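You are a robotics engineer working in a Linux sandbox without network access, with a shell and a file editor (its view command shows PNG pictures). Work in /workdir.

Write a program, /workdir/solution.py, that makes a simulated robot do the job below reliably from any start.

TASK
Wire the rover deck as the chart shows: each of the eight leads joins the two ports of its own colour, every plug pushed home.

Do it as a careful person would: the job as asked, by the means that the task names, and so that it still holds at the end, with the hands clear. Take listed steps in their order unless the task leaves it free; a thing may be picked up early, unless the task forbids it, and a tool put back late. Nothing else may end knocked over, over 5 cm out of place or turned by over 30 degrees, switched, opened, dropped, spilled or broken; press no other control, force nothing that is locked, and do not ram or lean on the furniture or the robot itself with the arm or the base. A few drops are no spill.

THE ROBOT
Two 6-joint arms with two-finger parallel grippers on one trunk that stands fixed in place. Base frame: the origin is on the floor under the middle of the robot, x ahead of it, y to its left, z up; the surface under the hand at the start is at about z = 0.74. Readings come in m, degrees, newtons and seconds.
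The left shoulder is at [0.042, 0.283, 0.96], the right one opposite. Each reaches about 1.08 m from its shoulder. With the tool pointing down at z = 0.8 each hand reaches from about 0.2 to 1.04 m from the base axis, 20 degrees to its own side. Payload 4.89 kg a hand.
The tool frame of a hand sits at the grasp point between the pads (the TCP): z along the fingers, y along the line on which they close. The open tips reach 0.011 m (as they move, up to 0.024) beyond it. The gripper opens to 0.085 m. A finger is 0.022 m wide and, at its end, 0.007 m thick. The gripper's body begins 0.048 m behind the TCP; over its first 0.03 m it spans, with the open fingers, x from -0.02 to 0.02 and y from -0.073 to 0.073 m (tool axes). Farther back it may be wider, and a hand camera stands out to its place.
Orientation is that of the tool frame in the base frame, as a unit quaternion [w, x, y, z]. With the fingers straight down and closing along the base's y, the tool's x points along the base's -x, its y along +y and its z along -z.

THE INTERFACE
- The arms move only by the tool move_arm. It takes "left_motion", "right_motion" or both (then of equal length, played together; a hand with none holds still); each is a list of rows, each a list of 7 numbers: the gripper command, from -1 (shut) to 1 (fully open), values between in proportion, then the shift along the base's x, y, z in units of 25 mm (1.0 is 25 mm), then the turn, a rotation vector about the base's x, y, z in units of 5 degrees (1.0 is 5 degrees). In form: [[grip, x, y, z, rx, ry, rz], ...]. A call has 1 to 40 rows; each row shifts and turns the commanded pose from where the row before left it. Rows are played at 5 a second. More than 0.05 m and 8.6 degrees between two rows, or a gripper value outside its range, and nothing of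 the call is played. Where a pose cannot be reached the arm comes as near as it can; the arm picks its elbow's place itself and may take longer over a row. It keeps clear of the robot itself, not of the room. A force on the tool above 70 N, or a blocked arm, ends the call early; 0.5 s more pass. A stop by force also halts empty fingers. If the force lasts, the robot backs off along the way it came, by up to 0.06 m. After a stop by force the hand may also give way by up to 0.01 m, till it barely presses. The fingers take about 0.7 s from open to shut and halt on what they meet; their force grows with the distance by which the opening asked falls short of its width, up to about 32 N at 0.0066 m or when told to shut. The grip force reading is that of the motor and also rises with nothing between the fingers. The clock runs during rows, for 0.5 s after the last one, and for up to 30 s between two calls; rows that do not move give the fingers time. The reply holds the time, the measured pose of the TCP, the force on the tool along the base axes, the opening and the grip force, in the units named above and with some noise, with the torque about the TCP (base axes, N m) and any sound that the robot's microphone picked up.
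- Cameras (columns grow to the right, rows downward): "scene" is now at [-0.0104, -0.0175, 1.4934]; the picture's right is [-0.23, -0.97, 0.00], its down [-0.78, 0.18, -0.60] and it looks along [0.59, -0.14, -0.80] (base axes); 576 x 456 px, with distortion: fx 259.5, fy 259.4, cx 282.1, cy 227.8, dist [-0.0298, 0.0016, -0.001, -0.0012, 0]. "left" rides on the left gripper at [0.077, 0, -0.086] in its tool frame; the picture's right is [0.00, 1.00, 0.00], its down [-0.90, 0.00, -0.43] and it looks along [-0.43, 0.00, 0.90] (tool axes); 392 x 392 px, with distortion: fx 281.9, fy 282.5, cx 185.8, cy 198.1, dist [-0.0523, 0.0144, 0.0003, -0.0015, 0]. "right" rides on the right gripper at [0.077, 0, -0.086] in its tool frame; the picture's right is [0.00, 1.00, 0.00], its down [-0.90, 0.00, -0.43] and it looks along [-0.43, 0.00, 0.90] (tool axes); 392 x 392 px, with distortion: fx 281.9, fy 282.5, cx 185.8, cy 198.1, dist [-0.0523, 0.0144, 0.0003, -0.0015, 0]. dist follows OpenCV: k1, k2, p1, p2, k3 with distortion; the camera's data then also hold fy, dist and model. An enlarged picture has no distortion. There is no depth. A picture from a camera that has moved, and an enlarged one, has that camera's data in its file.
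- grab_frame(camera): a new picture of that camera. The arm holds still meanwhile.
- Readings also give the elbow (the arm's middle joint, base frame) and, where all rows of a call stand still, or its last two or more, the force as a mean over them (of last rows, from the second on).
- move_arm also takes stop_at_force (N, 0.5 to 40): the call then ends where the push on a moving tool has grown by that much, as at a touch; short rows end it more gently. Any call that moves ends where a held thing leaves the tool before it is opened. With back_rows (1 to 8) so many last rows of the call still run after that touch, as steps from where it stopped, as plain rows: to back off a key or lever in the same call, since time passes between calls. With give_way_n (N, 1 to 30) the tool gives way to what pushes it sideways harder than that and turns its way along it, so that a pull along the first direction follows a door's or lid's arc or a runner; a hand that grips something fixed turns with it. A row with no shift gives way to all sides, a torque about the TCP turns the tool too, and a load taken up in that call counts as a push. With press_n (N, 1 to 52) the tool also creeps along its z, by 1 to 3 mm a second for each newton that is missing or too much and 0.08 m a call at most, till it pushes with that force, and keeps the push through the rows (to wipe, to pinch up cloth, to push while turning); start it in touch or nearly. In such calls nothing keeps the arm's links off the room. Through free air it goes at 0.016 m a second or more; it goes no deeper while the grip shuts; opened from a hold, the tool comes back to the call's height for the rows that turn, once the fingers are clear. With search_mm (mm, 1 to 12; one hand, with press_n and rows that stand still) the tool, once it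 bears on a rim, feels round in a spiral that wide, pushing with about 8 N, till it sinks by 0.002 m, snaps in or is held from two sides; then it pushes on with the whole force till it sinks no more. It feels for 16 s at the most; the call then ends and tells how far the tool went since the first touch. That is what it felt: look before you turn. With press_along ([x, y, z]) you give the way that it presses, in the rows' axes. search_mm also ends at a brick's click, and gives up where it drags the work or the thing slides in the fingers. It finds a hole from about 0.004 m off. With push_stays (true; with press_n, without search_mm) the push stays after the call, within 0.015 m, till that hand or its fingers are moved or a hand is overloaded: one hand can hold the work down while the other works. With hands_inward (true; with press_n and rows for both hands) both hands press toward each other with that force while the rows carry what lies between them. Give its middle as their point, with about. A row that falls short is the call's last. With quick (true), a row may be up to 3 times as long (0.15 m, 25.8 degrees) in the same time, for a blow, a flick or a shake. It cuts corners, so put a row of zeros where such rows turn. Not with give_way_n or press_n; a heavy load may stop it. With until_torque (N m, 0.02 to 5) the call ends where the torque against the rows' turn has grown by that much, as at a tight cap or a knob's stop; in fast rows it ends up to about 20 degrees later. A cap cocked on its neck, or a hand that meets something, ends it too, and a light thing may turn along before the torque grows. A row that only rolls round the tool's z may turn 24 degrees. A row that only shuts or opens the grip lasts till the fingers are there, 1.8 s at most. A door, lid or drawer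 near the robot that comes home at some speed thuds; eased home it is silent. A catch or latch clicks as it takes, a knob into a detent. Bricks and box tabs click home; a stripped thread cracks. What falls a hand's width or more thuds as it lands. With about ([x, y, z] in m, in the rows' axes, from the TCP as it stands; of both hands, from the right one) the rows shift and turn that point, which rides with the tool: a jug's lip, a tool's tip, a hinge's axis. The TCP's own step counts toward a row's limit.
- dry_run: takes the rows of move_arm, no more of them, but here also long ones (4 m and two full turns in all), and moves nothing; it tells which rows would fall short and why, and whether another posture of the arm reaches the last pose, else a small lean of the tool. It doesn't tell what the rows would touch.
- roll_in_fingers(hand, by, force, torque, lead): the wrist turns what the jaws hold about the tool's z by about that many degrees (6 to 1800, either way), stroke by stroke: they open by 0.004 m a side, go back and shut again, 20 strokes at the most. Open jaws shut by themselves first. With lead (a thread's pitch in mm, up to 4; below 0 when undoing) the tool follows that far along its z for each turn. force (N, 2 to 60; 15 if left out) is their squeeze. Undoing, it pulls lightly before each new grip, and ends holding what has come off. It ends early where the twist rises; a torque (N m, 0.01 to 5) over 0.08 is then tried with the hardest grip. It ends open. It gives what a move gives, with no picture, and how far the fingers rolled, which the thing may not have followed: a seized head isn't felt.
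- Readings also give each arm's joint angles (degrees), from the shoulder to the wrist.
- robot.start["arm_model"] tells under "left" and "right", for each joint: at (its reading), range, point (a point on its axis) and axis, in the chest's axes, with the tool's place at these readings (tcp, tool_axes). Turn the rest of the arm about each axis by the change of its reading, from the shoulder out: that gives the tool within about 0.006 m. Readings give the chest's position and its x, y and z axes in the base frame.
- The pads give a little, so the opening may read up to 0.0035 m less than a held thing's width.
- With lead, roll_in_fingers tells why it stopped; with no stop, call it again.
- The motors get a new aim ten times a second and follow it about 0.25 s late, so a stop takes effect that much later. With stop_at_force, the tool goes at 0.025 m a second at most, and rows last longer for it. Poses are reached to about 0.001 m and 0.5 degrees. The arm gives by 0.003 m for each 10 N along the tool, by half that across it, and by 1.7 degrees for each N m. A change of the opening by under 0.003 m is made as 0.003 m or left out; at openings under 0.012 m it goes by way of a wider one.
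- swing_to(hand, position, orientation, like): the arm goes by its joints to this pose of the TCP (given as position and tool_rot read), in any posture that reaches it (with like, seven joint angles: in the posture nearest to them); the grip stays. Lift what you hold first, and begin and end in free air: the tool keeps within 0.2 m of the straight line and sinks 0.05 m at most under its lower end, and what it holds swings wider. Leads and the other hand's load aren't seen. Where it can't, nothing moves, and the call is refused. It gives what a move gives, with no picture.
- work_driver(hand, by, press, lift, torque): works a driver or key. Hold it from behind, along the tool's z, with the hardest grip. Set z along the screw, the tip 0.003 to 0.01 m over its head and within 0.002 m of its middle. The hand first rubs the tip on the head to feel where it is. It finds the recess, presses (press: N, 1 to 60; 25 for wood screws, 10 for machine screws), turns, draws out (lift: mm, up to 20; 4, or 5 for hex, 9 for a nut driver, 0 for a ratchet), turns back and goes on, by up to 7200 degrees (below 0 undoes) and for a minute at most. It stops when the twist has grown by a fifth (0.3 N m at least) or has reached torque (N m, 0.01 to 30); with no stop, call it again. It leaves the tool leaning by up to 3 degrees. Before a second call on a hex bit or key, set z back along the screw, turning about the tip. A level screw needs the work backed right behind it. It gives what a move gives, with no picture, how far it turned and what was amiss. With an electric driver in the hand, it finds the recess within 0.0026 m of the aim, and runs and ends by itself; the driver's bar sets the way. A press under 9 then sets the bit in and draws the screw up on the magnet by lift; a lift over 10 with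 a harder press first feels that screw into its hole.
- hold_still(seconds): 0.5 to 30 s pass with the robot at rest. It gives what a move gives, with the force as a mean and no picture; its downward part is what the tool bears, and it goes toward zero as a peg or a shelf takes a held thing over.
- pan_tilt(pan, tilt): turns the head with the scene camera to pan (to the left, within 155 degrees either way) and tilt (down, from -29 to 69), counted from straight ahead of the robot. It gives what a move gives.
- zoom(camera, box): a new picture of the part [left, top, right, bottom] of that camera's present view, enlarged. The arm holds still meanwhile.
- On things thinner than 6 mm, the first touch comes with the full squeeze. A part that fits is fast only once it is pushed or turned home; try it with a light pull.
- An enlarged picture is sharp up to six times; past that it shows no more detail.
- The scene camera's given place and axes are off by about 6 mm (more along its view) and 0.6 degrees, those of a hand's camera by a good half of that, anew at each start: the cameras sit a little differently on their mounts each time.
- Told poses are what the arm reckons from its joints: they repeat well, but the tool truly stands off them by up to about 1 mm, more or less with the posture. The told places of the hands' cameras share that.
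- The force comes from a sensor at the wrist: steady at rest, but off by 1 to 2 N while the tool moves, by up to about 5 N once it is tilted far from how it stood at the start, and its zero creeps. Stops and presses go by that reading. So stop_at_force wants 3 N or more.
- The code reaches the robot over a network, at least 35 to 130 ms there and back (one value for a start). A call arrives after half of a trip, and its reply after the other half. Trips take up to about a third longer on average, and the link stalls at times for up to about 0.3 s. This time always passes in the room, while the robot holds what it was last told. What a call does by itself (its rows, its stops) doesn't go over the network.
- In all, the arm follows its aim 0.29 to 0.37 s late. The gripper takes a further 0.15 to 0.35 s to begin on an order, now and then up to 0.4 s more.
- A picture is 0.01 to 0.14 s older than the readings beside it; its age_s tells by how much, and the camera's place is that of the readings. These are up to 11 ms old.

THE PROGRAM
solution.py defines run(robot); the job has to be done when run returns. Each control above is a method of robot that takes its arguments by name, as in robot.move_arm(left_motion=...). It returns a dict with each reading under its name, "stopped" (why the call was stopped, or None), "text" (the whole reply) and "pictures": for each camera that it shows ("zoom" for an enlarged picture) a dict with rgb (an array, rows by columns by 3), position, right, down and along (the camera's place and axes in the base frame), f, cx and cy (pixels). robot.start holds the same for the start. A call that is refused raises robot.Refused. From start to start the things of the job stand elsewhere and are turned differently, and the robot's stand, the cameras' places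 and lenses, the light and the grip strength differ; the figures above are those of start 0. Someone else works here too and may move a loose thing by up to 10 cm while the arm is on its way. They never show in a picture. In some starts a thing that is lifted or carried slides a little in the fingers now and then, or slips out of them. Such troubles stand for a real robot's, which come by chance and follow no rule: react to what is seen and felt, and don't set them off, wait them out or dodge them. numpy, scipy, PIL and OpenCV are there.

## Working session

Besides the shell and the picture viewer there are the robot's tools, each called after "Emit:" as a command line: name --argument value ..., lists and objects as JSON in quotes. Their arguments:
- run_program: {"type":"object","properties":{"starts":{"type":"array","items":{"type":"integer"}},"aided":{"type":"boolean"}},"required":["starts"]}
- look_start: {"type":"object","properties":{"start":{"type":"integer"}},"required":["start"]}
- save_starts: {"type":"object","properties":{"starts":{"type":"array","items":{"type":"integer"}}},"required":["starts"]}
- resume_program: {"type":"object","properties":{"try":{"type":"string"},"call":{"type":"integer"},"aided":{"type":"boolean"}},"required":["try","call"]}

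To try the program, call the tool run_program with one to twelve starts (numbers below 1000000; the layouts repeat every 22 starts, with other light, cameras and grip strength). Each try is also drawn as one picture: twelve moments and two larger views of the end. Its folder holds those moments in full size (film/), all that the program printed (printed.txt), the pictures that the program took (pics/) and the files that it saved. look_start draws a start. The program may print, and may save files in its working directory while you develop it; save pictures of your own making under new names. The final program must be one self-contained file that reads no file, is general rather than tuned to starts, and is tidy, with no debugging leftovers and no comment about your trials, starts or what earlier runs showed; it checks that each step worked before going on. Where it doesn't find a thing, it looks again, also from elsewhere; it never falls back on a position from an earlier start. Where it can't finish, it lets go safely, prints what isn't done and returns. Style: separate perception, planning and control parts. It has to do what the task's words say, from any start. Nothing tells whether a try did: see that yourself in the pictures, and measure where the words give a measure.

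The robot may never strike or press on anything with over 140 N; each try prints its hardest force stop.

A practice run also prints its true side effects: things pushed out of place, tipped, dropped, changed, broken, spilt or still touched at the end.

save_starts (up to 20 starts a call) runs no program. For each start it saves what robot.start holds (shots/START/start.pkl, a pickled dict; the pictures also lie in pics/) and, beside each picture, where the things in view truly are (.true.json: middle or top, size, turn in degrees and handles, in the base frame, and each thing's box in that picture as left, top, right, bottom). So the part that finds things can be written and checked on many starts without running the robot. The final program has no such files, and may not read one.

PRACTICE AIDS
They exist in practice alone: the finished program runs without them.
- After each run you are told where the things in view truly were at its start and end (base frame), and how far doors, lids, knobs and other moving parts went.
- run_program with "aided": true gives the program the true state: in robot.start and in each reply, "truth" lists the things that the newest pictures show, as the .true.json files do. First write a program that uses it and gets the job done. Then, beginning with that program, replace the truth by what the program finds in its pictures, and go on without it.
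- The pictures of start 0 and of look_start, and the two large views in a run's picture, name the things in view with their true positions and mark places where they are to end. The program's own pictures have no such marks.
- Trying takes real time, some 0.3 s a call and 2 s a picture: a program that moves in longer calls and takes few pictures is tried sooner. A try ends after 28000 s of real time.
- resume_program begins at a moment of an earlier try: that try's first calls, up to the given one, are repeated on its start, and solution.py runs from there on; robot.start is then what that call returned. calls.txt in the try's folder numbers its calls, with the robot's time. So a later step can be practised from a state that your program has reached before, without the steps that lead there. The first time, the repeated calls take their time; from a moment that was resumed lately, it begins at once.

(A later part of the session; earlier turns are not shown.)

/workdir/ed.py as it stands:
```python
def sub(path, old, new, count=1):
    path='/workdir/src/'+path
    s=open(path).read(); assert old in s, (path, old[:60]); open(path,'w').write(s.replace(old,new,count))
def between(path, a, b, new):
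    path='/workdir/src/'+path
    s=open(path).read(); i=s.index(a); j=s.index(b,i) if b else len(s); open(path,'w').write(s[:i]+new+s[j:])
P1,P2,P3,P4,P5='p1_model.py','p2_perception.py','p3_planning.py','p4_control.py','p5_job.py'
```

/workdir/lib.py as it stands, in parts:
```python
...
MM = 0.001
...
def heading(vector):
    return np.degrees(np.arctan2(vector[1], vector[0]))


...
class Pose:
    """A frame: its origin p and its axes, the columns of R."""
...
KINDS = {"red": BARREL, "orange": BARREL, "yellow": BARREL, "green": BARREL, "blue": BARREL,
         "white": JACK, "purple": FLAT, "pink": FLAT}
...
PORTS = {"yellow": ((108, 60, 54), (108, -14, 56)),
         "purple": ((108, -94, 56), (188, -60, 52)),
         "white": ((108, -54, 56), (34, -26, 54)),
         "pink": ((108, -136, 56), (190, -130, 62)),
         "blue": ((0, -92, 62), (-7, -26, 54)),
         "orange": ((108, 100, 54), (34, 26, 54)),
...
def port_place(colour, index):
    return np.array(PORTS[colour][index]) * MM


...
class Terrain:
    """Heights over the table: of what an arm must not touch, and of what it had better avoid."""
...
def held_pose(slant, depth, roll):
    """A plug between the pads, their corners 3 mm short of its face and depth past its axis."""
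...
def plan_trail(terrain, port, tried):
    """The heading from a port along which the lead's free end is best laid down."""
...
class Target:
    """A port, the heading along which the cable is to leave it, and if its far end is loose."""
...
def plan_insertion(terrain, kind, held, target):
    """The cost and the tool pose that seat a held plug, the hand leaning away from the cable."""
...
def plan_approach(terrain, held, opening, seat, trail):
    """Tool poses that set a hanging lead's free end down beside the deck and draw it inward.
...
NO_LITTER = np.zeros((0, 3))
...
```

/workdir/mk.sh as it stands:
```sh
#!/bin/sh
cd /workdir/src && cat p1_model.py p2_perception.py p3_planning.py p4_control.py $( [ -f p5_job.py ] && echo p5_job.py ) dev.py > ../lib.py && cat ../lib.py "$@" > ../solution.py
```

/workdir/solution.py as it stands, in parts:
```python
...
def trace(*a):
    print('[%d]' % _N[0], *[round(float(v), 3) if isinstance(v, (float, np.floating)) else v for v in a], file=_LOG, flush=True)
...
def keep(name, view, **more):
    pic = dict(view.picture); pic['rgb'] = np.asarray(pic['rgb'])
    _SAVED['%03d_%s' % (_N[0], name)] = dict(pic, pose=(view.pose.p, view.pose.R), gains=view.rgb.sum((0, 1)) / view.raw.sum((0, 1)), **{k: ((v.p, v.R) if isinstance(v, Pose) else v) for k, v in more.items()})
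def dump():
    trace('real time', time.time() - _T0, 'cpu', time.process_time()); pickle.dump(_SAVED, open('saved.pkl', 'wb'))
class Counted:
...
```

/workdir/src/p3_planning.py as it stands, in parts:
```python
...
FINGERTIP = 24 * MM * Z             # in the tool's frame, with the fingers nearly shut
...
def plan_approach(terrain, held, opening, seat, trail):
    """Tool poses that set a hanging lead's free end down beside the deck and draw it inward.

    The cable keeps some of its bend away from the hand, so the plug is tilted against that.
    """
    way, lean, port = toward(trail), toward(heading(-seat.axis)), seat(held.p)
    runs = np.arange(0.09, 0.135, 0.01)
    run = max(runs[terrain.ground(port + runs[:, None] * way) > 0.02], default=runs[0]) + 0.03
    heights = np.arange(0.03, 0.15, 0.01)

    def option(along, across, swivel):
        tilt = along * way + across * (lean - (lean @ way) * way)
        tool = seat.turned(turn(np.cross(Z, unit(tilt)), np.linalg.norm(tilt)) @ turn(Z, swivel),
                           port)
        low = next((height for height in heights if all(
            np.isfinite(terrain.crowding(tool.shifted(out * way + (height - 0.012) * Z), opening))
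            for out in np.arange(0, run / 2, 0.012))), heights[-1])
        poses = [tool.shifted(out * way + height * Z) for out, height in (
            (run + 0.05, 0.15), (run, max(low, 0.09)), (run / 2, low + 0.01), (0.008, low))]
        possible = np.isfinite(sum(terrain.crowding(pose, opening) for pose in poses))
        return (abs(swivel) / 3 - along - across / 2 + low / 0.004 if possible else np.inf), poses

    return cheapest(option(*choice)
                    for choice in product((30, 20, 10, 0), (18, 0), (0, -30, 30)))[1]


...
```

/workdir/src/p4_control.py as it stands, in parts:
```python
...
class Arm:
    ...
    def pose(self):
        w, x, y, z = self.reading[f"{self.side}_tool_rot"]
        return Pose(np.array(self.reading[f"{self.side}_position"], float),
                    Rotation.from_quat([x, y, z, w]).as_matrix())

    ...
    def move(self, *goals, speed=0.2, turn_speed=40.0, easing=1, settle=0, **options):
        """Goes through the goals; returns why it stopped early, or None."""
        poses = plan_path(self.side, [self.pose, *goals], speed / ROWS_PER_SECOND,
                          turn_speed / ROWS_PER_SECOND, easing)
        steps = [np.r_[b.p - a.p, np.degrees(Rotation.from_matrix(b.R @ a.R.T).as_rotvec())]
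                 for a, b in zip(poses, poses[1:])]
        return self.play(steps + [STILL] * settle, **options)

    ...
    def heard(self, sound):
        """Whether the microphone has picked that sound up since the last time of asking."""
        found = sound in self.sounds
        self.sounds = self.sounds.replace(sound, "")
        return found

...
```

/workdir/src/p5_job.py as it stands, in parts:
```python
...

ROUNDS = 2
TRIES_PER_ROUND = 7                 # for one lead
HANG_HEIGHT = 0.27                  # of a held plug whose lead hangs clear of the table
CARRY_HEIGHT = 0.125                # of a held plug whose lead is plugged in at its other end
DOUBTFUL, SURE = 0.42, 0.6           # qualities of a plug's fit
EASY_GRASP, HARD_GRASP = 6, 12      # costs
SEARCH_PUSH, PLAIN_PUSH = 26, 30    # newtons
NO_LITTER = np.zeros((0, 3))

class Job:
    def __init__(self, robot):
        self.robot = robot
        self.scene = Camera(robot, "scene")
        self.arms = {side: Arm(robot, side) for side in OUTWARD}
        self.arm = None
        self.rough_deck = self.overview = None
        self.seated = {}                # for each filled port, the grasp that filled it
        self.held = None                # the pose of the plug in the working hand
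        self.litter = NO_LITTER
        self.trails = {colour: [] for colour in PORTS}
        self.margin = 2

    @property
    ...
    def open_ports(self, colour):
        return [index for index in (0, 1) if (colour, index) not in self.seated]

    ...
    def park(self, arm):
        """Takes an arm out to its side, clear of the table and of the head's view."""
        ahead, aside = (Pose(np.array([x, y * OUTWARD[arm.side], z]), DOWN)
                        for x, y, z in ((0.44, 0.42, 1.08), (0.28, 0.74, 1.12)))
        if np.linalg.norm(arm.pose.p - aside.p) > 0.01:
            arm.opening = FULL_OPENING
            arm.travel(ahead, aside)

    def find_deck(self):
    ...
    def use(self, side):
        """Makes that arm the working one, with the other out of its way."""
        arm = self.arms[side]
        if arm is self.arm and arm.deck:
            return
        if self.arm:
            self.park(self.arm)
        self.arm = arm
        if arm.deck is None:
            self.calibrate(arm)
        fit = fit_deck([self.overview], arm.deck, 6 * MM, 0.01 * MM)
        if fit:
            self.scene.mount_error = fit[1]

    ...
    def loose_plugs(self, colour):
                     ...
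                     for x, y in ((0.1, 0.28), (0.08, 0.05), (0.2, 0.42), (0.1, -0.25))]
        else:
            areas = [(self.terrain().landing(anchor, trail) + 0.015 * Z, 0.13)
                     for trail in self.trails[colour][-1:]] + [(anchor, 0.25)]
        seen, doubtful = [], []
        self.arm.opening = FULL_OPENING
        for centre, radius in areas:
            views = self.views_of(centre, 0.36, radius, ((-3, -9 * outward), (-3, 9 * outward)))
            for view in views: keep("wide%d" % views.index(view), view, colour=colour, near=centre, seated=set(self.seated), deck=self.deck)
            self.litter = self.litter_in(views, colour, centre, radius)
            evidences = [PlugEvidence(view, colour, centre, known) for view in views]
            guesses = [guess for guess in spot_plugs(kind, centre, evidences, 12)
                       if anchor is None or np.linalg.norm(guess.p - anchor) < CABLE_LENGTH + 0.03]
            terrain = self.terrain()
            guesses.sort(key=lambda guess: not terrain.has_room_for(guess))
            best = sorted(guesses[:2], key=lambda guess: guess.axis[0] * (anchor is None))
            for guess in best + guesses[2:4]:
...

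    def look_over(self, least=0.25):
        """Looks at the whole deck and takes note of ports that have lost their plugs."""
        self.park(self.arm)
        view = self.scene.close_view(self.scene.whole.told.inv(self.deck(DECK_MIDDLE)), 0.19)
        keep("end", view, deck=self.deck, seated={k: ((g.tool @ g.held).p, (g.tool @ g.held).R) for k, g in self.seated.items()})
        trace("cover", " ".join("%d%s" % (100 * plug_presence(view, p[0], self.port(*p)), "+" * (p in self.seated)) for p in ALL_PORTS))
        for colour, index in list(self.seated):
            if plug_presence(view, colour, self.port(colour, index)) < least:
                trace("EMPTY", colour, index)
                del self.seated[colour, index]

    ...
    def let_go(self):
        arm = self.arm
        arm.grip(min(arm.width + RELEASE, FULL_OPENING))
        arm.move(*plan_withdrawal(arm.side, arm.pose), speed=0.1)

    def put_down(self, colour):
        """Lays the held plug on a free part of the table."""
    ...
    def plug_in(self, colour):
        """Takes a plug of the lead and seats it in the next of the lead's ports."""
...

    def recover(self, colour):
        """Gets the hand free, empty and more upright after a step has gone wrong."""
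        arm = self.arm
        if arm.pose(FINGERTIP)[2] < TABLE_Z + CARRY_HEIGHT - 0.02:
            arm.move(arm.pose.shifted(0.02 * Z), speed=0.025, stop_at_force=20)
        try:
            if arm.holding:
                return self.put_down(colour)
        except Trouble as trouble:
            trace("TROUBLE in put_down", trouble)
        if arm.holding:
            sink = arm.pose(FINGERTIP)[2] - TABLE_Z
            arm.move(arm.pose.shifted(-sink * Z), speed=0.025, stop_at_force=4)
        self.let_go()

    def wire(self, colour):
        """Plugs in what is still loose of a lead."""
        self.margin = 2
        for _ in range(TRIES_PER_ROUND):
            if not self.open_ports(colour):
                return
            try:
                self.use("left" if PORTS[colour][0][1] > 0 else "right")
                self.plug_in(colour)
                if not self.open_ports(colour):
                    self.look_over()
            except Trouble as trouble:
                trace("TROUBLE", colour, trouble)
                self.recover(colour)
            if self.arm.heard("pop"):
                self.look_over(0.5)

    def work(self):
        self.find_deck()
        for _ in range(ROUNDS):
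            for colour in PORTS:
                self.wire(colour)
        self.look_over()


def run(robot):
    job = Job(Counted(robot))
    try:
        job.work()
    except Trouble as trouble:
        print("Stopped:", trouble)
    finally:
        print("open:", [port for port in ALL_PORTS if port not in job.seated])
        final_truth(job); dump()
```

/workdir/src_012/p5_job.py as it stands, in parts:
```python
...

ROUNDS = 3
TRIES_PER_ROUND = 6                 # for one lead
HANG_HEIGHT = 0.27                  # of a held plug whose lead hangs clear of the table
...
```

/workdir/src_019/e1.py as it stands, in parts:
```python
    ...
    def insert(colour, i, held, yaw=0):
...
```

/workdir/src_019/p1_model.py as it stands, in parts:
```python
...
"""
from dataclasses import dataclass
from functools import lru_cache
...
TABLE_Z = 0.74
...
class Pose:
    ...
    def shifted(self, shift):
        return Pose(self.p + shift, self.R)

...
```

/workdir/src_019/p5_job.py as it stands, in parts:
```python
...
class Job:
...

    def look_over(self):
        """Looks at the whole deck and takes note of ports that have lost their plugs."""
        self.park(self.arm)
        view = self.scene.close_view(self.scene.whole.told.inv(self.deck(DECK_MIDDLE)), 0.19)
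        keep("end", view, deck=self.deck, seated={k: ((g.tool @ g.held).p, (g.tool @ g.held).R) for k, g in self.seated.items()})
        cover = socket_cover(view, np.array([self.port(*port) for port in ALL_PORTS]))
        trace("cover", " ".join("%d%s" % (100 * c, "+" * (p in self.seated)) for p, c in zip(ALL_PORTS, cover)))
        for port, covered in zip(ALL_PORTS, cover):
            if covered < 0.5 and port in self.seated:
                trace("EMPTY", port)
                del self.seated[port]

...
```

```bash
cd /workdir && cat > t_grid.py <<'E'
import os,sys,pickle,time
os.chdir('/workdir/tmp'); sys.path.insert(0,'/workdir')
from lib import *
import multiprocessing as mp
def job(dp):
    deck=Pose(np.r_[dp,0.74],np.eye(3)); seated=set(); out=[]
    for colour in PORTS:
        side='left' if PORTS[colour][0][1]>0 else 'right'; kind=KINDS[colour]
        for i in (0,1):
            T=Terrain(side,deck,seated,NO_LITTER,2); port=deck(port_place(colour,i))
            ch=plan_trail(T,port,()) if i==0 else heading(deck(port_place(colour,0))-port)
            tg=Target(port,ch,i==0); bad=[]
            for a in (32,38,45,52,60):
                h=held_pose(a,7*MM,0)
                c,tool=plan_insertion(T,kind,h,tg)
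                if tool is None: bad.append('i%d'%a)
                elif i==0 and plan_approach(T,h,kind.width,tool,ch) is None: bad.append('a%d'%a)
            if bad: out.append('%s%d:%s'%(colour[:2],i,','.join(bad)))
            seated.add((colour,i))
    return '%s %s'%(dp,' '.join(out))
ps=[(x,y) for x in (0.371,0.421,0.471,0.571) for y in (-0.125,-0.075,0.025,0.075)]
with mp.Pool(2) as P: print('\n'.join(P.map(job,ps[:int(sys.argv[1])])))
E
time OMP_NUM_THREADS=1 python3 t_grid.py 99
```

```text
(0.371, -0.125) pu0:i52,i60 pu1:i52,i60 wh0:a45,i60 pi0:i60
(0.371, -0.075) pu0:i52,i60 pu1:i52,i60 wh0:i60
(0.371, 0.025) pu0:i52,i60 pu1:i52,i60 wh0:i60
(0.371, 0.075) pu0:i52,i60 pu1:i52,i60 wh0:i60
(0.421, -0.125) pu0:i52,i60 pu1:i52,i60 wh0:i60
(0.421, -0.075) pu0:i52,i60 pu1:i52,i60 wh0:i60
(0.421, 0.025) pu0:i52,i60 pu1:i52,i60 wh0:i60
(0.421, 0.075) pu0:i52,i60 pu1:i52,i60 wh0:i60
(0.471, -0.125) pu0:i52,i60 pu1:i52,i60 wh0:i60
(0.471, -0.075) pu0:i52,i60 pu1:i52,i60 wh0:i60
(0.471, 0.025) pu0:i52,i60 pu1:i52,i60 wh0:i60
(0.471, 0.075) pu0:i52,i60 pu1:i52,i60 wh0:i60
(0.571, -0.125) ye1:i60 pu0:i52,i60 pu1:i52,i60 wh0:i60
(0.571, -0.075) pu0:i52,i60 pu1:i52,i60 wh0:i60
(0.571, 0.025) pu0:i52,i60 pu1:i52,i60 wh0:i60
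(0.571, 0.075) pu0:i52,i60 pu1:i52,i60 wh0:i60
real	0m37.747s
user	1m12.628s
sys	0m0.309s
```

```bash
cd /workdir && cp -r src src_020 && python3 - <<'E'
from ed import *
sub(P3,"(18, 0), (0, -30, 30)))[1]","(18, 0), range(-45, 46, 15)))[1]")
E
./mk.sh; time OMP_NUM_THREADS=1 python3 t_grid.py 2; OMP_NUM_THREADS=1 python3 t_plan.py 2; cp src_020/p3_planning.py /tmp/p3old.py; cp src/p3_planning.py /tmp/p3new.py; cp /tmp/p3old.py src/p3_planning.py; ./mk.sh;  OMP_NUM_THREADS=1 python3 t_plan.py 2; cp /tmp/p3new.py src/p3_planning.py; ./mk.sh
```

```text
(0.371, -0.125) pu0:i52,i60 pu1:i52,i60 wh0:i60 pi0:i60
(0.371, -0.075) pu0:i52,i60 pu1:i52,i60 wh0:i60
deck (0.371, 0.078)
yellow0 90: 2@-90 2@-90 13@105 tilt 30 low 37 0s || yellow1 90: 1@-180 1@-180 inf@None grasp 1.1 1s
purple0 270: 4@-180 4@-180 inf@None 13@-90 tilt 35 low 32 0s || purple1 -157: 17@-180 18@-180 inf@None 5@-90 grasp 3.6 0s
white0 240: 8@-180 8@165 inf@None tilt 34 low 40 0s || white1 -21: 0@-165 1@-150 4@150 grasp 9.3 1s
pink0 270: 4@-180 4@-180 inf@None 13@-90 tilt 35 low 24 0s || pink1 -176: 22@-180 22@-180 inf@None 2@-90 grasp 7.8 0s
blue0 270: 4@150 5@135 5@120 tilt 34 low 28 0s || blue1 -84: 1@-180 2@120 9@135 grasp 1.8 1s
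orange0 90: 4@-180 4@-180 13@120 tilt 35 low 30 0s || orange1 45: 1@150 1@150 inf@None grasp 1.5 1s
red0 90: 6@165 5@-180 13@120 tilt 30 low 21 0s || red1 176: 3@75 3@75 3@75 grasp 0.9 1s
green0 90: 3@-150 6@-150 9@-120 tilt 30 low 35 0s || green1 84: 1@-180 6@-180 10@-165 grasp 2.7 1s
deck (0.378, -0.132)
yellow0 90: 3@-90 3@-90 12@90 tilt 30 low 37 0s || yellow1 90: 1@-180 1@-180 inf@None grasp 1.1 1s
purple0 270: 4@-180 4@-180 inf@None 14@-90 tilt 35 low 30 0s || purple1 -157: 17@-180 18@-180 inf@None 5@-90 grasp 3.5 0s
white0 240: 8@-180 7@165 inf@None tilt 10 low 31 1s || white1 -21: 0@-180 1@150 4@150 grasp 9.7 0s
pink0 270: 4@-180 4@-180 inf@None 14@-90 tilt 30 low 33 0s || pink1 -176: 22@-180 22@-180 inf@None 3@-90 grasp 7.8 0s
blue0 270: 3@150 5@135 4@120 tilt 34 low 35 0s || blue1 -84: 1@-180 2@120 3@120 grasp 1.7 1s
orange0 90: 4@-180 4@-180 13@90 tilt 35 low 42 0s || orange1 45: 1@150 1@150 13@150 grasp 0.8 1s
red0 90: 6@165 6@-180 13@90 tilt 35 low 22 0s || red1 176: 2@75 2@75 2@90 grasp 0.9 1s
green0 90: 4@-150 7@-150 10@-135 tilt 34 low 28 0s || green1 84: 1@-180 6@-180 10@-165 grasp 2.7 1s
deck (0.371, 0.078)
yellow0 90: 2@-90 2@-90 13@105 tilt 30 low 37 0s || yellow1 90: 1@-180 1@-180 inf@None grasp 1.1 1s
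purple0 270: 4@-180 4@-180 inf@None 13@-90 tilt 35 low 32 0s || purple1 -157: 17@-180 18@-180 inf@None 5@-90 grasp 3.6 0s
white0 240: 8@-180 8@165 inf@None tilt 34 low 33 0s || white1 -21: 0@-165 1@-150 4@150 grasp 9.3 1s
pink0 270: 4@-180 4@-180 inf@None 13@-90 tilt 30 low 28 0s || pink1 -176: 22@-180 22@-180 inf@None 2@-90 grasp 7.8 0s
blue0 270: 4@150 5@135 5@120 tilt 34 low 28 0s || blue1 -84: 1@-180 2@120 9@135 grasp 1.8 1s
orange0 90: 4@-180 4@-180 13@120 tilt 30 low 33 0s || orange1 45: 1@150 1@150 inf@None grasp 1.5 1s
red0 90: 6@165 5@-180 13@120 tilt 30 low 21 0s || red1 176: 3@75 3@75 3@75 grasp 0.9 1s
green0 90: 3@-150 6@-150 9@-120 tilt 30 low 36 0s || green1 84: 1@-180 6@-180 10@-165 grasp 2.7 1s
deck (0.378, -0.132)
yellow0 90: 3@-90 3@-90 12@90 tilt 30 low 37 0s || yellow1 90: 1@-180 1@-180 inf@None grasp 1.1 1s
purple0 270: 4@-180 4@-180 inf@None 14@-90 tilt 30 low 33 0s || purple1 -157: 17@-180 18@-180 inf@None 5@-90 grasp 3.5 0s
white0 240: 8@-180 7@165 inf@None tilt 0 low 30 0s || white1 -21: 0@-180 1@150 4@150 grasp 9.7 0s
pink0 270: 4@-180 4@-180 inf@None 14@-90 tilt 30 low 33 0s || pink1 -176: 22@-180 22@-180 inf@None 3@-90 grasp 7.8 0s
blue0 270: 3@150 5@135 4@120 tilt 30 low 36 0s || blue1 -84: 1@-180 2@120 3@120 grasp 1.7 1s
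orange0 90: 4@-180 4@-180 13@90 tilt 35 low 42 0s || orange1 45: 1@150 1@150 13@150 grasp 0.8 1s
red0 90: 6@165 6@-180 13@90 tilt 30 low 25 0s || red1 176: 2@75 2@75 2@90 grasp 0.9 1s
green0 90: 4@-150 7@-150 10@-135 tilt 34 low 28 0s || green1 84: 1@-180 6@-180 10@-165 grasp 2.7 1s
real	0m11.764s
user	0m20.979s
sys	0m0.199s
```

```bash
cd /workdir && python3 - <<'E'
from ed import *
sub(P3,"(18, 0), range(-45, 46, 15)))[1]","(18, 0), (0, -30, 30, -45, 45)))[1]")
sub(P5,"ROUNDS = 2\n","ROUNDS = 3\n")
sub(P5,"DOUBTFUL, SURE = 0.42, 0.6           #","DOUBTFUL, SURE = 0.42, 0.6          #")
sub(P5,"""            for view in views: keep("wide%d" """,'''            if len(views) < 2:
                continue
            for view in views: keep("wide%d" ''')
between(P5,"    def look_over(self, least=0.25):","        self.park(self.arm)\n        view",'''    def look_over(self):
        """Looks at the whole deck and takes note of ports that have lost their plugs."""
''')
sub(P5,"""        for colour, index in list(self.seated):
            if plug_presence""","""        least = 0.5 if self.arm.heard("pop") else 0.25
        for colour, index in list(self.seated):
            if plug_presence""")
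between(P5,"    def recover(self, colour):",None,'''    def recover(self, colour):
        """Gets the hand free, empty and more upright after a step has gone wrong."""
        arm = self.arm
        if arm.pose(FINGERTIP)[2] < TABLE_Z + CARRY_HEIGHT - 0.02:
            arm.move(arm.pose.shifted(0.02 * Z), speed=0.025, stop_at_force=20)
        if arm.holding:
            with suppress(Trouble):
                self.put_down(colour)
                return
        if arm.holding:
            sink = arm.pose(FINGERTIP)[2] - TABLE_Z
            arm.move(arm.pose.shifted(-sink * Z), speed=0.025, stop_at_force=4)
        self.let_go()

    def wire(self, colour):
        """Plugs in what is still loose of a lead."""
        self.margin = LEAST_MARGIN
        for _ in range(TRIES_PER_ROUND):
            if not self.open_ports(colour):
                return
            try:
                self.use("left" if PORTS[colour][0][1] > 0 else "right")
                if "pop" in self.arm.sounds:
                    self.look_over()
                self.plug_in(colour)
                if not self.open_ports(colour):
                    self.look_over()
            except Trouble as trouble:
                trace("TROUBLE", colour, trouble)
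                print(f"The {colour} lead: {trouble}.")
                self.recover(colour)

    def work(self):
        self.find_deck()
        for _ in range(ROUNDS):
            for colour in PORTS:
                self.wire(colour)
        self.park(self.arm)


def run(robot):
    job = Job(Counted(robot))
    try:
        job.work()
    except Trouble as trouble:
        print(f"Stopped: {trouble}.")
    finally: dump()
    loose = [f"{colour} ({len(job.open_ports(colour))} of 2 plugs not home)"
             for colour in PORTS if job.open_ports(colour)]
    print("Not done: " + ", ".join(loose) if loose else "All eight leads are plugged in.")
''')
sub(P5,"        self.margin = 2\n","        self.margin = LEAST_MARGIN\n")
sub(P5,"NO_LITTER = ","LEAST_MARGIN = 2                    # between the hand and the deck, in millimetres\nNO_LITTER = ")
sub(P1,"from dataclasses import","from contextlib import suppress\nfrom dataclasses import")
E
cat > final.py <<'E'
import re
s=''.join(open('/workdir/src/'+p).read() for p in ('p1_model.py','p2_perception.py','p3_planning.py','p4_control.py','p5_job.py'))
out=[l for l in s.split('\n') if not re.match(r'\s*(trace\(|trace_move\(|keep\(|for view in views: keep\(|finally: dump\(\))',l)]
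s='\n'.join(out).replace('Counted(robot)','robot').rstrip()+'\n'
compile(s,'solution.py','exec')
assert not re.search(r'trace|keep\(|dump|truth',s)
open('/workdir/final_solution.py','w').write(s)
print(len(out),'lines; longest',max(map(len,out)))
E
python3 final.py; ./mk.sh; python3 -c "
import ast,re
s=open('/workdir/final_solution.py').read()
t=ast.parse(s)
names=[n.name for n in ast.walk(t) if isinstance(n,(ast.FunctionDef,ast.ClassDef))]+[x.id for n in ast.walk(t) if isinstance(n,ast.Assign) for tt in n.targets for x in ast.walk(tt) if isinstance(x,ast.Name)]+[x.attr for n in ast.walk(t) if isinstance(n,ast.Assign) for tt in n.targets for x in ast.walk(tt) if isinstance(x,ast.Attribute)]
print([n for n in set(names) if len(re.findall(r'\b'+n+r'\b',s))<2])
for f in ast.walk(t):
    if isinstance(f,ast.FunctionDef):
        st={x.id for x in ast.walk(f) if isinstance(x,ast.Name) and isinstance(x.ctx,ast.Store)}|{a.arg for a in f.args.args}
        ld={x.id for x in ast.walk(f) if isinstance(x,ast.Name) and isinstance(x.ctx,ast.Load)}
        if st-ld-{'_'}: print(f.name,st-ld-{'_'})
"
```

```text
1684 lines; longest 102
['__call__', '__matmul__']
landing {'self'}
park {'self'}
plug_in {'cost'}
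```

Emit:
run_program --starts '[1029,2204,3308,4414,5502,6601,7710,8806,9903,11009,22011,33019]'

```text
start 1029: the program ran to its end; ended at 991 s after 484 calls; force stops 0; side effects: none; picture: runs/021_start1029/film.png
truly, at the start (base frame, m): red lead middle [0.479, 0.211, 0.743]; red plug middle [0.355, 0.204, 0.746], turned -86.0 degrees; red plug middle [0.602, 0.222, 0.746], turned -86.0 degrees; orange lead middle [0.559, 0.167, 0.743]; orange plug middle [0.438, 0.194, 0.746], turned -95.0 degrees; orange plug middle [0.679, 0.139, 0.746], turned -100.0 degrees; yellow lead middle [0.498, 0.166, 0.745]; yellow plug middle [0.376, 0.147, 0.746], turned -83.0 degrees; yellow plug middle [0.618, 0.194, 0.746], turned -79.0 degrees; green lead middle [0.446, 0.074, 0.743]; green plug middle [0.323, 0.073, 0.746], turned -88.0 degrees; green plug middle [0.57, 0.08, 0.746], turned -88.0 degrees; blue lead middle [0.416, -0.328, 0.743]; blue plug middle [0.293, -0.329, 0.746], turned -90.0 degrees; blue plug middle [0.54, -0.331, 0.746], turned -90.0 degrees; white lead middle [0.446, -0.373, 0.743]
truly, at the end (base frame, m): red lead middle [0.519, -0.016, 0.853]; red plug middle [0.479, 0.015, 0.808], turned -90.0 degrees; red plug middle [0.559, 0.01, 0.814], turned -106.0 degrees; orange lead middle [0.447, -0.047, 0.841]; orange plug middle [0.479, -0.025, 0.808], turned -90.0 degrees; orange plug middle [0.405, -0.099, 0.808], turned -30.0 degrees; yellow lead middle [0.487, -0.093, 0.874]; yellow plug middle [0.479, -0.065, 0.808], turned 0.0 degrees; yellow plug middle [0.479, -0.139, 0.81], turned 90.0 degrees; green lead middle [0.367, -0.043, 0.846]; green plug middle [0.371, -0.033, 0.816], turned -60.0 degrees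; green plug middle [0.364, -0.099, 0.808], turned 0.0 degrees; blue lead middle [0.382, -0.193, 0.871]; blue plug middle [0.371, -0.217, 0.816], turned -151.0 degrees; blue plug middle [0.364, -0.151, 0.808], turned 180.0 degrees; white lead middle [0.457, -0.187, 0.85]
All eight leads are plugged in.

start 2204: the program ran to its end; ended at 1091 s after 530 calls; force stops 0; side effects: none; picture: runs/021_start2204/film.png
truly, at the start (base frame, m): red lead middle [0.44, 0.43, 0.743]; red plug middle [0.317, 0.429, 0.746], turned -88.0 degrees; red plug middle [0.564, 0.435, 0.746], turned -88.0 degrees; orange lead middle [0.467, 0.361, 0.743]; orange plug middle [0.343, 0.367, 0.746], turned -91.0 degrees; orange plug middle [0.591, 0.361, 0.746], turned -91.0 degrees; yellow lead middle [0.426, 0.321, 0.743]; yellow plug middle [0.303, 0.321, 0.746], turned -89.0 degrees; yellow plug middle [0.55, 0.325, 0.746], turned -89.0 degrees; green lead middle [0.416, 0.266, 0.743]; green plug middle [0.292, 0.263, 0.746], turned -87.0 degrees; green plug middle [0.539, 0.274, 0.746], turned -87.0 degrees; blue lead middle [0.531, -0.136, 0.743]; blue plug middle [0.41, -0.109, 0.746], turned -103.0 degrees; blue plug middle [0.651, -0.167, 0.746], turned -103.0 degrees; white lead middle [0.448, -0.186, 0.743]
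truly, at the end (base frame, m): red lead middle [0.519, 0.187, 0.862]; red plug middle [0.479, 0.215, 0.808], turned -90.0 degrees; red plug middle [0.559, 0.21, 0.814], turned -105.0 degrees; orange lead middle [0.448, 0.153, 0.85]; orange plug middle [0.478, 0.175, 0.808], turned -90.0 degrees; orange plug middle [0.405, 0.101, 0.808], turned -30.0 degrees; yellow lead middle [0.496, 0.088, 0.868]; yellow plug middle [0.479, 0.135, 0.808], turned 1.0 degrees; yellow plug middle [0.479, 0.061, 0.81], turned 0.0 degrees; green lead middle [0.369, 0.158, 0.851]; green plug middle [0.371, 0.167, 0.816], turned -59.0 degrees; green plug middle [0.364, 0.101, 0.808], turned 1.0 degrees; blue lead middle [0.38, 0.014, 0.874]; blue plug middle [0.364, 0.049, 0.808], turned 1.0 degrees; blue plug middle [0.371, -0.017, 0.816], turned 45.0 degrees; white lead middle [0.457, 0.017, 0.85]
All eight leads are plugged in.

start 3308: the program ran to its end; ended at 1023 s after 493 calls; force stops 0; side effects: none; picture: runs/021_start3308/film.png
truly, at the start (base frame, m): red lead middle [0.416, 0.423, 0.743]; red plug middle [0.293, 0.426, 0.746], turned -90.0 degrees; red plug middle [0.54, 0.425, 0.746], turned -90.0 degrees; orange lead middle [0.434, 0.361, 0.743]; orange plug middle [0.31, 0.366, 0.746], turned -91.0 degrees; orange plug middle [0.558, 0.36, 0.746], turned -91.0 degrees; yellow lead middle [0.445, 0.324, 0.743]; yellow plug middle [0.321, 0.327, 0.746], turned -90.0 degrees; yellow plug middle [0.569, 0.325, 0.746], turned -90.0 degrees; green lead middle [0.446, 0.288, 0.743]; green plug middle [0.323, 0.294, 0.746], turned -92.0 degrees; green plug middle [0.57, 0.286, 0.746], turned -92.0 degrees; blue lead middle [0.445, -0.119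, 0.743]; blue plug middle [0.321, -0.12, 0.746], turned -91.0 degrees; blue plug middle [0.569, -0.123, 0.746], turned -91.0 degrees; white lead middle [0.552, -0.159, 0.743]
truly, at the end (base frame, m): red lead middle [0.521, 0.203, 0.877]; red plug middle [0.559, 0.21, 0.814], turned 75.0 degrees; red plug middle [0.478, 0.215, 0.808], turned 90.0 degrees; orange lead middle [0.448, 0.153, 0.849]; orange plug middle [0.479, 0.175, 0.808], turned -89.0 degrees; orange plug middle [0.405, 0.101, 0.808], turned -30.0 degrees; yellow lead middle [0.492, 0.1, 0.872]; yellow plug middle [0.479, 0.135, 0.808], turned 0.0 degrees; yellow plug middle [0.479, 0.061, 0.81], turned 0.0 degrees; green lead middle [0.369, 0.158, 0.851]; green plug middle [0.371, 0.167, 0.816], turned -59.0 degrees; green plug middle [0.364, 0.101, 0.808], turned 0.0 degrees; blue lead middle [0.379, -0.005, 0.86]; blue plug middle [0.371, -0.017, 0.816], turned -135.0 degrees; blue plug middle [0.364, 0.049, 0.808], turned 180.0 degrees; white lead middle [0.458, 0.017, 0.85]
All eight leads are plugged in.

start 4414: the program ran to its end; ended at 1618 s after 806 calls; force stops 0; side effects: none; picture: runs/021_start4414/film.png
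truly, at the start (base frame, m): red lead middle [0.749, 0.243, 0.743]; red plug middle [0.626, 0.252, 0.746], turned -93.0 degrees; red plug middle [0.873, 0.238, 0.746], turned -93.0 degrees; orange lead middle [0.618, 0.223, 0.743]; orange plug middle [0.494, 0.227, 0.746], turned -91.0 degrees; orange plug middle [0.741, 0.223, 0.746], turned -91.0 degrees; yellow lead middle [0.623, 0.162, 0.743]; yellow plug middle [0.499, 0.166, 0.746], turned -90.0 degrees; yellow plug middle [0.746, 0.163, 0.746], turned -90.0 degrees; green lead middle [0.645, 0.12, 0.743]; green plug middle [0.521, 0.123, 0.746], turned -90.0 degrees; green plug middle [0.769, 0.122, 0.746], turned -90.0 degrees; blue lead middle [0.683, -0.289, 0.743]; blue plug middle [0.559, -0.291, 0.746], turned -90.0 degrees; blue plug middle [0.807, -0.292, 0.746], turned -90.0 degrees; white lead middle [0.657, -0.373, 0.743]
truly, at the end (base frame, m): red lead middle [0.717, 0.033, 0.853]; red plug middle [0.679, 0.065, 0.808], turned -90.0 degrees; red plug middle [0.759, 0.06, 0.814], turned -90.0 degrees; orange lead middle [0.646, 0.003, 0.838]; orange plug middle [0.679, 0.025, 0.808], turned -90.0 degrees; orange plug middle [0.605, -0.049, 0.808], turned -32.0 degrees; yellow lead middle [0.706, -0.046, 0.854]; yellow plug middle [0.68, -0.088, 0.811], turned 137.0 degrees; yellow plug middle [0.679, -0.015, 0.808], turned 164.0 degrees; green lead middle [0.567, 0.007, 0.846]; green plug middle [0.571, 0.017, 0.816], turned -60.0 degrees; green plug middle [0.564, -0.049, 0.808], turned 0.0 degrees; blue lead middle [0.562, -0.158, 0.851]; blue plug middle [0.571, -0.167, 0.816], turned -138.0 degrees; blue plug middle [0.564, -0.101, 0.808], turned 119.0 degrees; white lead middle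 [0.635, -0.146, 0.844]
The yellow lead: the fingers did not shut on what they were to take.
The yellow lead: the fingers did not shut on what they were to take.
The yellow lead: the fingers did not shut on what they were to take.
The yellow lead: the fingers did not shut on what they were to take.
The yellow lead: the fingers did not shut on what they were to take.
The yellow lead: the fingers did not shut on what they were to take.
The purple lead: the plug sits badly in the fingers.
All eight leads are plugged in.

start 5502: the program ran to its end; ended at 1028 s after 480 calls; force stops 0; side effects: none; picture: runs/021_start5502/film.png
truly, at the start (base frame, m): red lead middle [0.625, 0.321, 0.743]; red plug middle [0.502, 0.311, 0.746], turned -84.0 degrees; red plug middle [0.748, 0.337, 0.746], turned -84.0 degrees; orange lead middle [0.765, 0.251, 0.743]; orange plug middle [0.642, 0.252, 0.746], turned -89.0 degrees; orange plug middle [0.889, 0.253, 0.746], turned -90.0 degrees; yellow lead middle [0.673, 0.271, 0.743]; yellow plug middle [0.551, 0.246, 0.746], turned -74.0 degrees; yellow plug middle [0.795, 0.291, 0.746], turned -81.0 degrees; green lead middle [0.691, 0.213, 0.743]; green plug middle [0.57, 0.191, 0.746], turned -79.0 degrees; green plug middle [0.812, 0.24, 0.746], turned -79.0 degrees; blue lead middle [0.639, -0.231, 0.743]; blue plug middle [0.516, -0.238, 0.746], turned -83.0 degrees; blue plug middle [0.762, -0.243, 0.746], turned -98.0 degrees; white lead middle [0.732, -0.231, 0.743]
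truly, at the end (base frame, m): red lead middle [0.72, 0.084, 0.845]; red plug middle [0.679, 0.115, 0.808], turned -91.0 degrees; red plug middle [0.759, 0.11, 0.814], turned -91.0 degrees; orange lead middle [0.647, 0.054, 0.843]; orange plug middle [0.679, 0.075, 0.808], turned -90.0 degrees; orange plug middle [0.605, 0.001, 0.808], turned -30.0 degrees; yellow lead middle [0.684, 0.006, 0.876]; yellow plug middle [0.679, 0.035, 0.808], turned 0.0 degrees; yellow plug middle [0.679, -0.039, 0.81], turned 104.0 degrees; green lead middle [0.568, 0.058, 0.848]; green plug middle [0.564, 0.001, 0.808], turned -180.0 degrees; green plug middle [0.571, 0.067, 0.816], turned 120.0 degrees; blue lead middle [0.573, -0.109, 0.855]; blue plug middle [0.571, -0.117, 0.816], turned -121.0 degrees; blue plug middle [0.564, -0.051, 0.808], turned 121.0 degrees; white lead middle [0.653, -0.085, 0.861]
All eight leads are plugged in.

start 6601: the program ran to its end; ended at 1035 s after 515 calls; force stops 0; side effects: none; picture: runs/021_start6601/film.png
truly, at the start (base frame, m): red lead middle [0.739, 0.339, 0.745]; red plug middle [0.624, 0.383, 0.746], turned -108.0 degrees; red plug middle [0.856, 0.297, 0.746], turned -111.0 degrees; orange lead middle [0.643, 0.354, 0.743]; orange plug middle [0.521, 0.37, 0.746], turned -96.0 degrees; orange plug middle [0.767, 0.353, 0.746], turned -89.0 degrees; yellow lead middle [0.63, 0.299, 0.743]; yellow plug middle [0.509, 0.325, 0.746], turned -101.0 degrees; yellow plug middle [0.752, 0.278, 0.746], turned -101.0 degrees; green lead middle [0.642, 0.24, 0.743]; green plug middle [0.519, 0.254, 0.746], turned -95.0 degrees; green plug middle [0.766, 0.232, 0.746], turned -95.0 degrees; blue lead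 middle [0.663, -0.171, 0.743]; blue plug middle [0.54, -0.181, 0.746], turned -86.0 degrees; blue plug middle [0.787, -0.165, 0.746], turned -86.0 degrees; white lead middle [0.653, -0.228, 0.743]
truly, at the end (base frame, m): red lead middle [0.719, 0.134, 0.844]; red plug middle [0.679, 0.165, 0.808], turned -90.0 degrees; red plug middle [0.759, 0.16, 0.814], turned -104.0 degrees; orange lead middle [0.646, 0.103, 0.841]; orange plug middle [0.679, 0.125, 0.808], turned -90.0 degrees; orange plug middle [0.605, 0.051, 0.808], turned -30.0 degrees; yellow lead middle [0.693, 0.045, 0.872]; yellow plug middle [0.679, 0.085, 0.808], turned -1.0 degrees; yellow plug middle [0.679, 0.011, 0.81], turned 14.0 degrees; green lead middle [0.568, 0.107, 0.845]; green plug middle [0.571, 0.117, 0.816], turned -59.0 degrees; green plug middle [0.564, 0.051, 0.808], turned -1.0 degrees; blue lead middle [0.575, -0.058, 0.854]; blue plug middle [0.571, -0.067, 0.816], turned -135.0 degrees; blue plug middle [0.564, -0.001, 0.808], turned -179.0 degrees; white lead middle [0.656, -0.034, 0.856]
All eight leads are plugged in.

start 7710: the program ran to its end; ended at 1203 s after 562 calls; force stops 0; side effects: none; picture: runs/021_start7710/film.png
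truly, at the start (base frame, m): red lead middle [0.466, 0.325, 0.743]; red plug middle [0.343, 0.317, 0.746], turned -85.0 degrees; red plug middle [0.589, 0.338, 0.746], turned -85.0 degrees; orange lead middle [0.57, 0.279, 0.743]; orange plug middle [0.451, 0.246, 0.746], turned -74.0 degrees; orange plug middle [0.688, 0.317, 0.746], turned -73.0 degrees; yellow lead middle [0.498, 0.257, 0.743]; yellow plug middle [0.374, 0.264, 0.746], turned -91.0 degrees; yellow plug middle [0.621, 0.252, 0.746], turned -93.0 degrees; green lead middle [0.479, 0.217, 0.743]; green plug middle [0.356, 0.231, 0.746], turned -96.0 degrees; green plug middle [0.603, 0.207, 0.746], turned -96.0 degrees; blue lead middle [0.481, -0.219, 0.743]; blue plug middle [0.357, -0.214, 0.746], turned -93.0 degrees; blue plug middle [0.604, -0.228, 0.746], turned -93.0 degrees; white lead middle [0.476, -0.263, 0.743]
truly, at the end (base frame, m): red lead middle [0.569, 0.087, 0.86]; red plug middle [0.528, 0.115, 0.808], turned -89.0 degrees; red plug middle [0.609, 0.111, 0.814], turned -105.0 degrees; orange lead middle [0.496, 0.053, 0.837]; orange plug middle [0.529, 0.075, 0.808], turned -89.0 degrees; orange plug middle [0.454, 0.001, 0.808], turned -29.0 degrees; yellow lead middle [0.538, 0.003, 0.875]; yellow plug middle [0.529, 0.035, 0.808], turned 0.0 degrees; yellow plug middle [0.529, -0.039, 0.81], turned 91.0 degrees; green lead middle [0.416, 0.058, 0.846]; green plug middle [0.421, 0.067, 0.816], turned -59.0 degrees; green plug middle [0.414, 0.001, 0.808], turned 0.0 degrees; blue lead middle [0.429, -0.104, 0.864]; blue plug middle [0.421, -0.117, 0.816], turned -135.0 degrees; blue plug middle [0.414, -0.051, 0.808], turned 121.0 degrees; white lead middle [0.5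, -0.084, 0.864]
All eight leads are plugged in.

start 8806: the program ran to its end; ended at 1031 s after 490 calls; force stops 0; side effects: none; picture: runs/021_start8806/film.png
truly, at the start (base frame, m): red lead middle [0.568, 0.198, 0.743]; red plug middle [0.445, 0.198, 0.746], turned -89.0 degrees; red plug middle [0.692, 0.202, 0.746], turned -89.0 degrees; orange lead middle [0.499, 0.225, 0.743]; orange plug middle [0.376, 0.239, 0.746], turned -95.0 degrees; orange plug middle [0.622, 0.216, 0.746], turned -95.0 degrees; yellow lead middle [0.507, 0.164, 0.743]; yellow plug middle [0.384, 0.163, 0.746], turned -89.0 degrees; yellow plug middle [0.631, 0.169, 0.746], turned -89.0 degrees; green lead middle [0.487, 0.115, 0.743]; green plug middle [0.363, 0.112, 0.746], turned -88.0 degrees; green plug middle [0.61, 0.122, 0.746], turned -88.0 degrees; blue lead middle [0.566, -0.275, 0.743]; blue plug middle [0.443, -0.282, 0.746], turned -87.0 degrees; blue plug middle [0.69, -0.271, 0.746], turned -87.0 degrees; white lead middle [0.497, -0.296, 0.743]
truly, at the end (base frame, m): red lead middle [0.569, 0.034, 0.855]; red plug middle [0.529, 0.065, 0.808], turned -89.0 degrees; red plug middle [0.609, 0.06, 0.814], turned -105.0 degrees; orange lead middle [0.498, 0.004, 0.849]; orange plug middle [0.529, 0.025, 0.808], turned -89.0 degrees; orange plug middle [0.455, -0.049, 0.808], turned -30.0 degrees; yellow lead middle [0.537, -0.046, 0.875]; yellow plug middle [0.529, -0.015, 0.808], turned 0.0 degrees; yellow plug middle [0.529, -0.089, 0.81], turned 90.0 degrees; green lead middle [0.416, 0.008, 0.845]; green plug middle [0.421, 0.017, 0.816], turned -59.0 degrees; green plug middle [0.414, -0.049, 0.808], turned 0.0 degrees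; blue lead middle [0.428, -0.141, 0.874]; blue plug middle [0.421, -0.167, 0.816], turned -149.0 degrees; blue plug middle [0.414, -0.101, 0.808], turned -180.0 degrees; white lead middle [0.503, -0.134, 0.86]
All eight leads are plugged in.

start 9903: the program ran to its end; ended at 1219 s after 554 calls; force stops 0; side effects: none; picture: runs/021_start9903/film.png
truly, at the start (base frame, m): red lead middle [0.674, 0.176, 0.743]; red plug middle [0.563, 0.232, 0.746], turned -115.0 degrees; red plug middle [0.786, 0.126, 0.746], turned -115.0 degrees; orange lead middle [0.569, 0.19, 0.744]; orange plug middle [0.445, 0.191, 0.746], turned -89.0 degrees; orange plug middle [0.693, 0.195, 0.746], turned -88.0 degrees; yellow lead middle [0.516, 0.156, 0.743]; yellow plug middle [0.392, 0.162, 0.746], turned -92.0 degrees; yellow plug middle [0.639, 0.154, 0.746], turned -92.0 degrees; green lead middle [0.562, 0.098, 0.743]; green plug middle [0.439, 0.086, 0.746], turned -83.0 degrees; green plug middle [0.684, 0.115, 0.746], turned -83.0 degrees; blue lead middle [0.566, -0.325, 0.743]; blue plug middle [0.442, -0.325, 0.746], turned -91.0 degrees; blue plug middle [0.689, -0.329, 0.746], turned -91.0 degrees; white lead middle [0.549, -0.372, 0.743]
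truly, at the end (base frame, m): red lead middle [0.62, -0.016, 0.841]; red plug middle [0.579, 0.015, 0.808], turned -90.0 degrees; red plug middle [0.659, 0.01, 0.814], turned -106.0 degrees; orange lead middle [0.547, -0.048, 0.84]; orange plug middle [0.579, -0.025, 0.808], turned -89.0 degrees; orange plug middle [0.505, -0.099, 0.808], turned -30.0 degrees; yellow lead middle [0.588, -0.095, 0.875]; yellow plug middle [0.579, -0.065, 0.808], turned 0.0 degrees; yellow plug middle [0.579, -0.139, 0.811], turned 90.0 degrees; green lead middle [0.468, -0.041, 0.849]; green plug middle [0.463, -0.099, 0.808], turned -180.0 degrees; green plug middle [0.471, -0.033, 0.816], turned 120.0 degrees; blue lead middle [0.478, -0.205, 0.86]; blue plug middle [0.471, -0.217, 0.816], turned -135.0 degrees; blue plug middle [0.464, -0.151, 0.808], turned 165.0 degrees; white lead middle [0.556, -0.183, 0.849]
The purple lead: the plug sits badly in the fingers.
The pink lead: the plug sits badly in the fingers.
All eight leads are plugged in.

start 11009: the program ran to its end; ended at 1091 s after 538 calls; force stops 0; side effects: none; picture: runs/021_start11009/film.png
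truly, at the start (base frame, m): red lead middle [0.671, 0.39, 0.743]; red plug middle [0.547, 0.389, 0.746], turned -88.0 degrees; red plug middle [0.794, 0.396, 0.746], turned -88.0 degrees; orange lead middle [0.702, 0.319, 0.743]; orange plug middle [0.578, 0.322, 0.746], turned -90.0 degrees; orange plug middle [0.826, 0.32, 0.746], turned -90.0 degrees; yellow lead middle [0.599, 0.273, 0.743]; yellow plug middle [0.476, 0.268, 0.746], turned -87.0 degrees; yellow plug middle [0.723, 0.282, 0.746], turned -87.0 degrees; green lead middle [0.569, 0.219, 0.743]; green plug middle [0.445, 0.212, 0.746], turned -86.0 degrees; green plug middle [0.692, 0.231, 0.746], turned -86.0 degrees; blue lead middle [0.672, -0.215, 0.743]; blue plug middle [0.548, -0.208, 0.746], turned -94.0 degrees; blue plug middle [0.795, -0.227, 0.746], turned -94.0 degrees; white lead middle [0.607, -0.27, 0.743]
truly, at the end (base frame, m): red lead middle [0.669, 0.134, 0.845]; red plug middle [0.629, 0.165, 0.808], turned -89.0 degrees; red plug middle [0.709, 0.16, 0.814], turned -105.0 degrees; orange lead middle [0.596, 0.103, 0.843]; orange plug middle [0.629, 0.125, 0.808], turned -89.0 degrees; orange plug middle [0.554, 0.051, 0.808], turned -31.0 degrees; yellow lead middle [0.64, 0.047, 0.871]; yellow plug middle [0.629, 0.085, 0.808], turned 14.0 degrees; yellow plug middle [0.629, 0.011, 0.81], turned 104.0 degrees; green lead middle [0.518, 0.107, 0.847]; green plug middle [0.521, 0.117, 0.816], turned -60.0 degrees; green plug middle [0.514, 0.051, 0.808], turned -1.0 degrees; blue lead middle [0.527, -0.035, 0.877]; blue plug middle [0.521, -0.066, 0.816], turned -149.0 degrees; blue plug middle [0.514, 0.0, 0.808], turned 119.0 degrees; white lead middle [0.604, -0.038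, 0.847]
The yellow lead: the lead slipped out of the fingers.
All eight leads are plugged in.

start 22011: the program ran to its end; ended at 1168 s after 584 calls; force stops 0; side effects: none; picture: runs/021_start22011/film.png
truly, at the start (base frame, m): red lead middle [0.618, 0.321, 0.743]; red plug middle [0.497, 0.294, 0.746], turned -76.0 degrees; red plug middle [0.738, 0.353, 0.746], turned -76.0 degrees; orange lead middle [0.547, 0.345, 0.744]; orange plug middle [0.431, 0.388, 0.746], turned -105.0 degrees; orange plug middle [0.657, 0.288, 0.746], turned -124.0 degrees; yellow lead middle [0.489, 0.267, 0.743]; yellow plug middle [0.365, 0.268, 0.746], turned -89.0 degrees; yellow plug middle [0.612, 0.271, 0.746], turned -89.0 degrees; green lead middle [0.523, 0.225, 0.743]; green plug middle [0.4, 0.235, 0.746], turned -93.0 degrees; green plug middle [0.647, 0.22, 0.746], turned -93.0 degrees; blue lead middle [0.478, -0.178, 0.743]; blue plug middle [0.354, -0.169, 0.746], turned -96.0 degrees; blue plug middle [0.601, -0.193, 0.746], turned -96.0 degrees; white lead middle [0.527, -0.26, 0.743]
truly, at the end (base frame, m): red lead middle [0.573, 0.141, 0.868]; red plug middle [0.529, 0.165, 0.808], turned -89.0 degrees; red plug middle [0.609, 0.16, 0.814], turned -105.0 degrees; orange lead middle [0.499, 0.104, 0.853]; orange plug middle [0.455, 0.051, 0.808], turned 150.0 degrees; orange plug middle [0.529, 0.125, 0.808], turned 90.0 degrees; yellow lead middle [0.536, 0.055, 0.875]; yellow plug middle [0.529, 0.085, 0.808], turned -1.0 degrees; yellow plug middle [0.529, 0.011, 0.81], turned 90.0 degrees; green lead middle [0.418, 0.108, 0.85]; green plug middle [0.421, 0.117, 0.816], turned -57.0 degrees; green plug middle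 [0.414, 0.051, 0.808], turned 1.0 degrees; blue lead middle [0.436, -0.017, 0.828]; blue plug middle [0.414, -0.001, 0.809], turned -60.0 degrees; blue plug middle [0.421, -0.067, 0.816], turned 30.0 degrees; white lead middle [0.502, -0.019, 0.839]
All eight leads are plugged in.

start 33019: the program ran to its end; ended at 1062 s after 526 calls; force stops 0; side effects: none; picture: runs/021_start33019/film.png
truly, at the start (base frame, m): red lead middle [0.632, 0.32, 0.743]; red plug middle [0.51, 0.34, 0.746], turned -98.0 degrees; red plug middle [0.754, 0.304, 0.746], turned -98.0 degrees; orange lead middle [0.52, 0.309, 0.743]; orange plug middle [0.399, 0.336, 0.746], turned -101.0 degrees; orange plug middle [0.642, 0.287, 0.746], turned -101.0 degrees; yellow lead middle [0.546, 0.241, 0.743]; yellow plug middle [0.422, 0.236, 0.746], turned -87.0 degrees; yellow plug middle [0.669, 0.25, 0.746], turned -87.0 degrees; green lead middle [0.55, 0.178, 0.743]; green plug middle [0.427, 0.166, 0.746], turned -84.0 degrees; green plug middle [0.673, 0.193, 0.746], turned -84.0 degrees; blue lead middle [0.525, -0.242, 0.746]; blue plug middle [0.402, -0.224, 0.746], turned -98.0 degrees; blue plug middle [0.643, -0.277, 0.747], turned -110.0 degrees; white lead middle [0.658, -0.244, 0.743]
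truly, at the end (base frame, m): red lead middle [0.619, 0.084, 0.847]; red plug middle [0.578, 0.115, 0.808], turned -89.0 degrees; red plug middle [0.659, 0.11, 0.814], turned -105.0 degrees; orange lead middle [0.548, 0.055, 0.845]; orange plug middle [0.505, 0.001, 0.808], turned 149.0 degrees; orange plug middle [0.579, 0.075, 0.808], turned 91.0 degrees; yellow lead middle [0.587, 0.006, 0.875]; yellow plug middle [0.579, 0.035, 0.808], turned 0.0 degrees; yellow plug middle [0.579, -0.039, 0.81], turned 89.0 degrees; green lead middle [0.468, 0.058, 0.848]; green plug middle [0.464, 0.001, 0.808], turned -180.0 degrees; green plug middle [0.471, 0.067, 0.816], turned 121.0 degrees; blue lead middle [0.477, -0.106, 0.858]; blue plug middle [0.471, -0.117, 0.816], turned -136.0 degrees; blue plug middle [0.464, -0.051, 0.808], turned 180.0 degrees; white lead middle [0.556, -0.087, 0.849]
All eight leads are plugged in.
```

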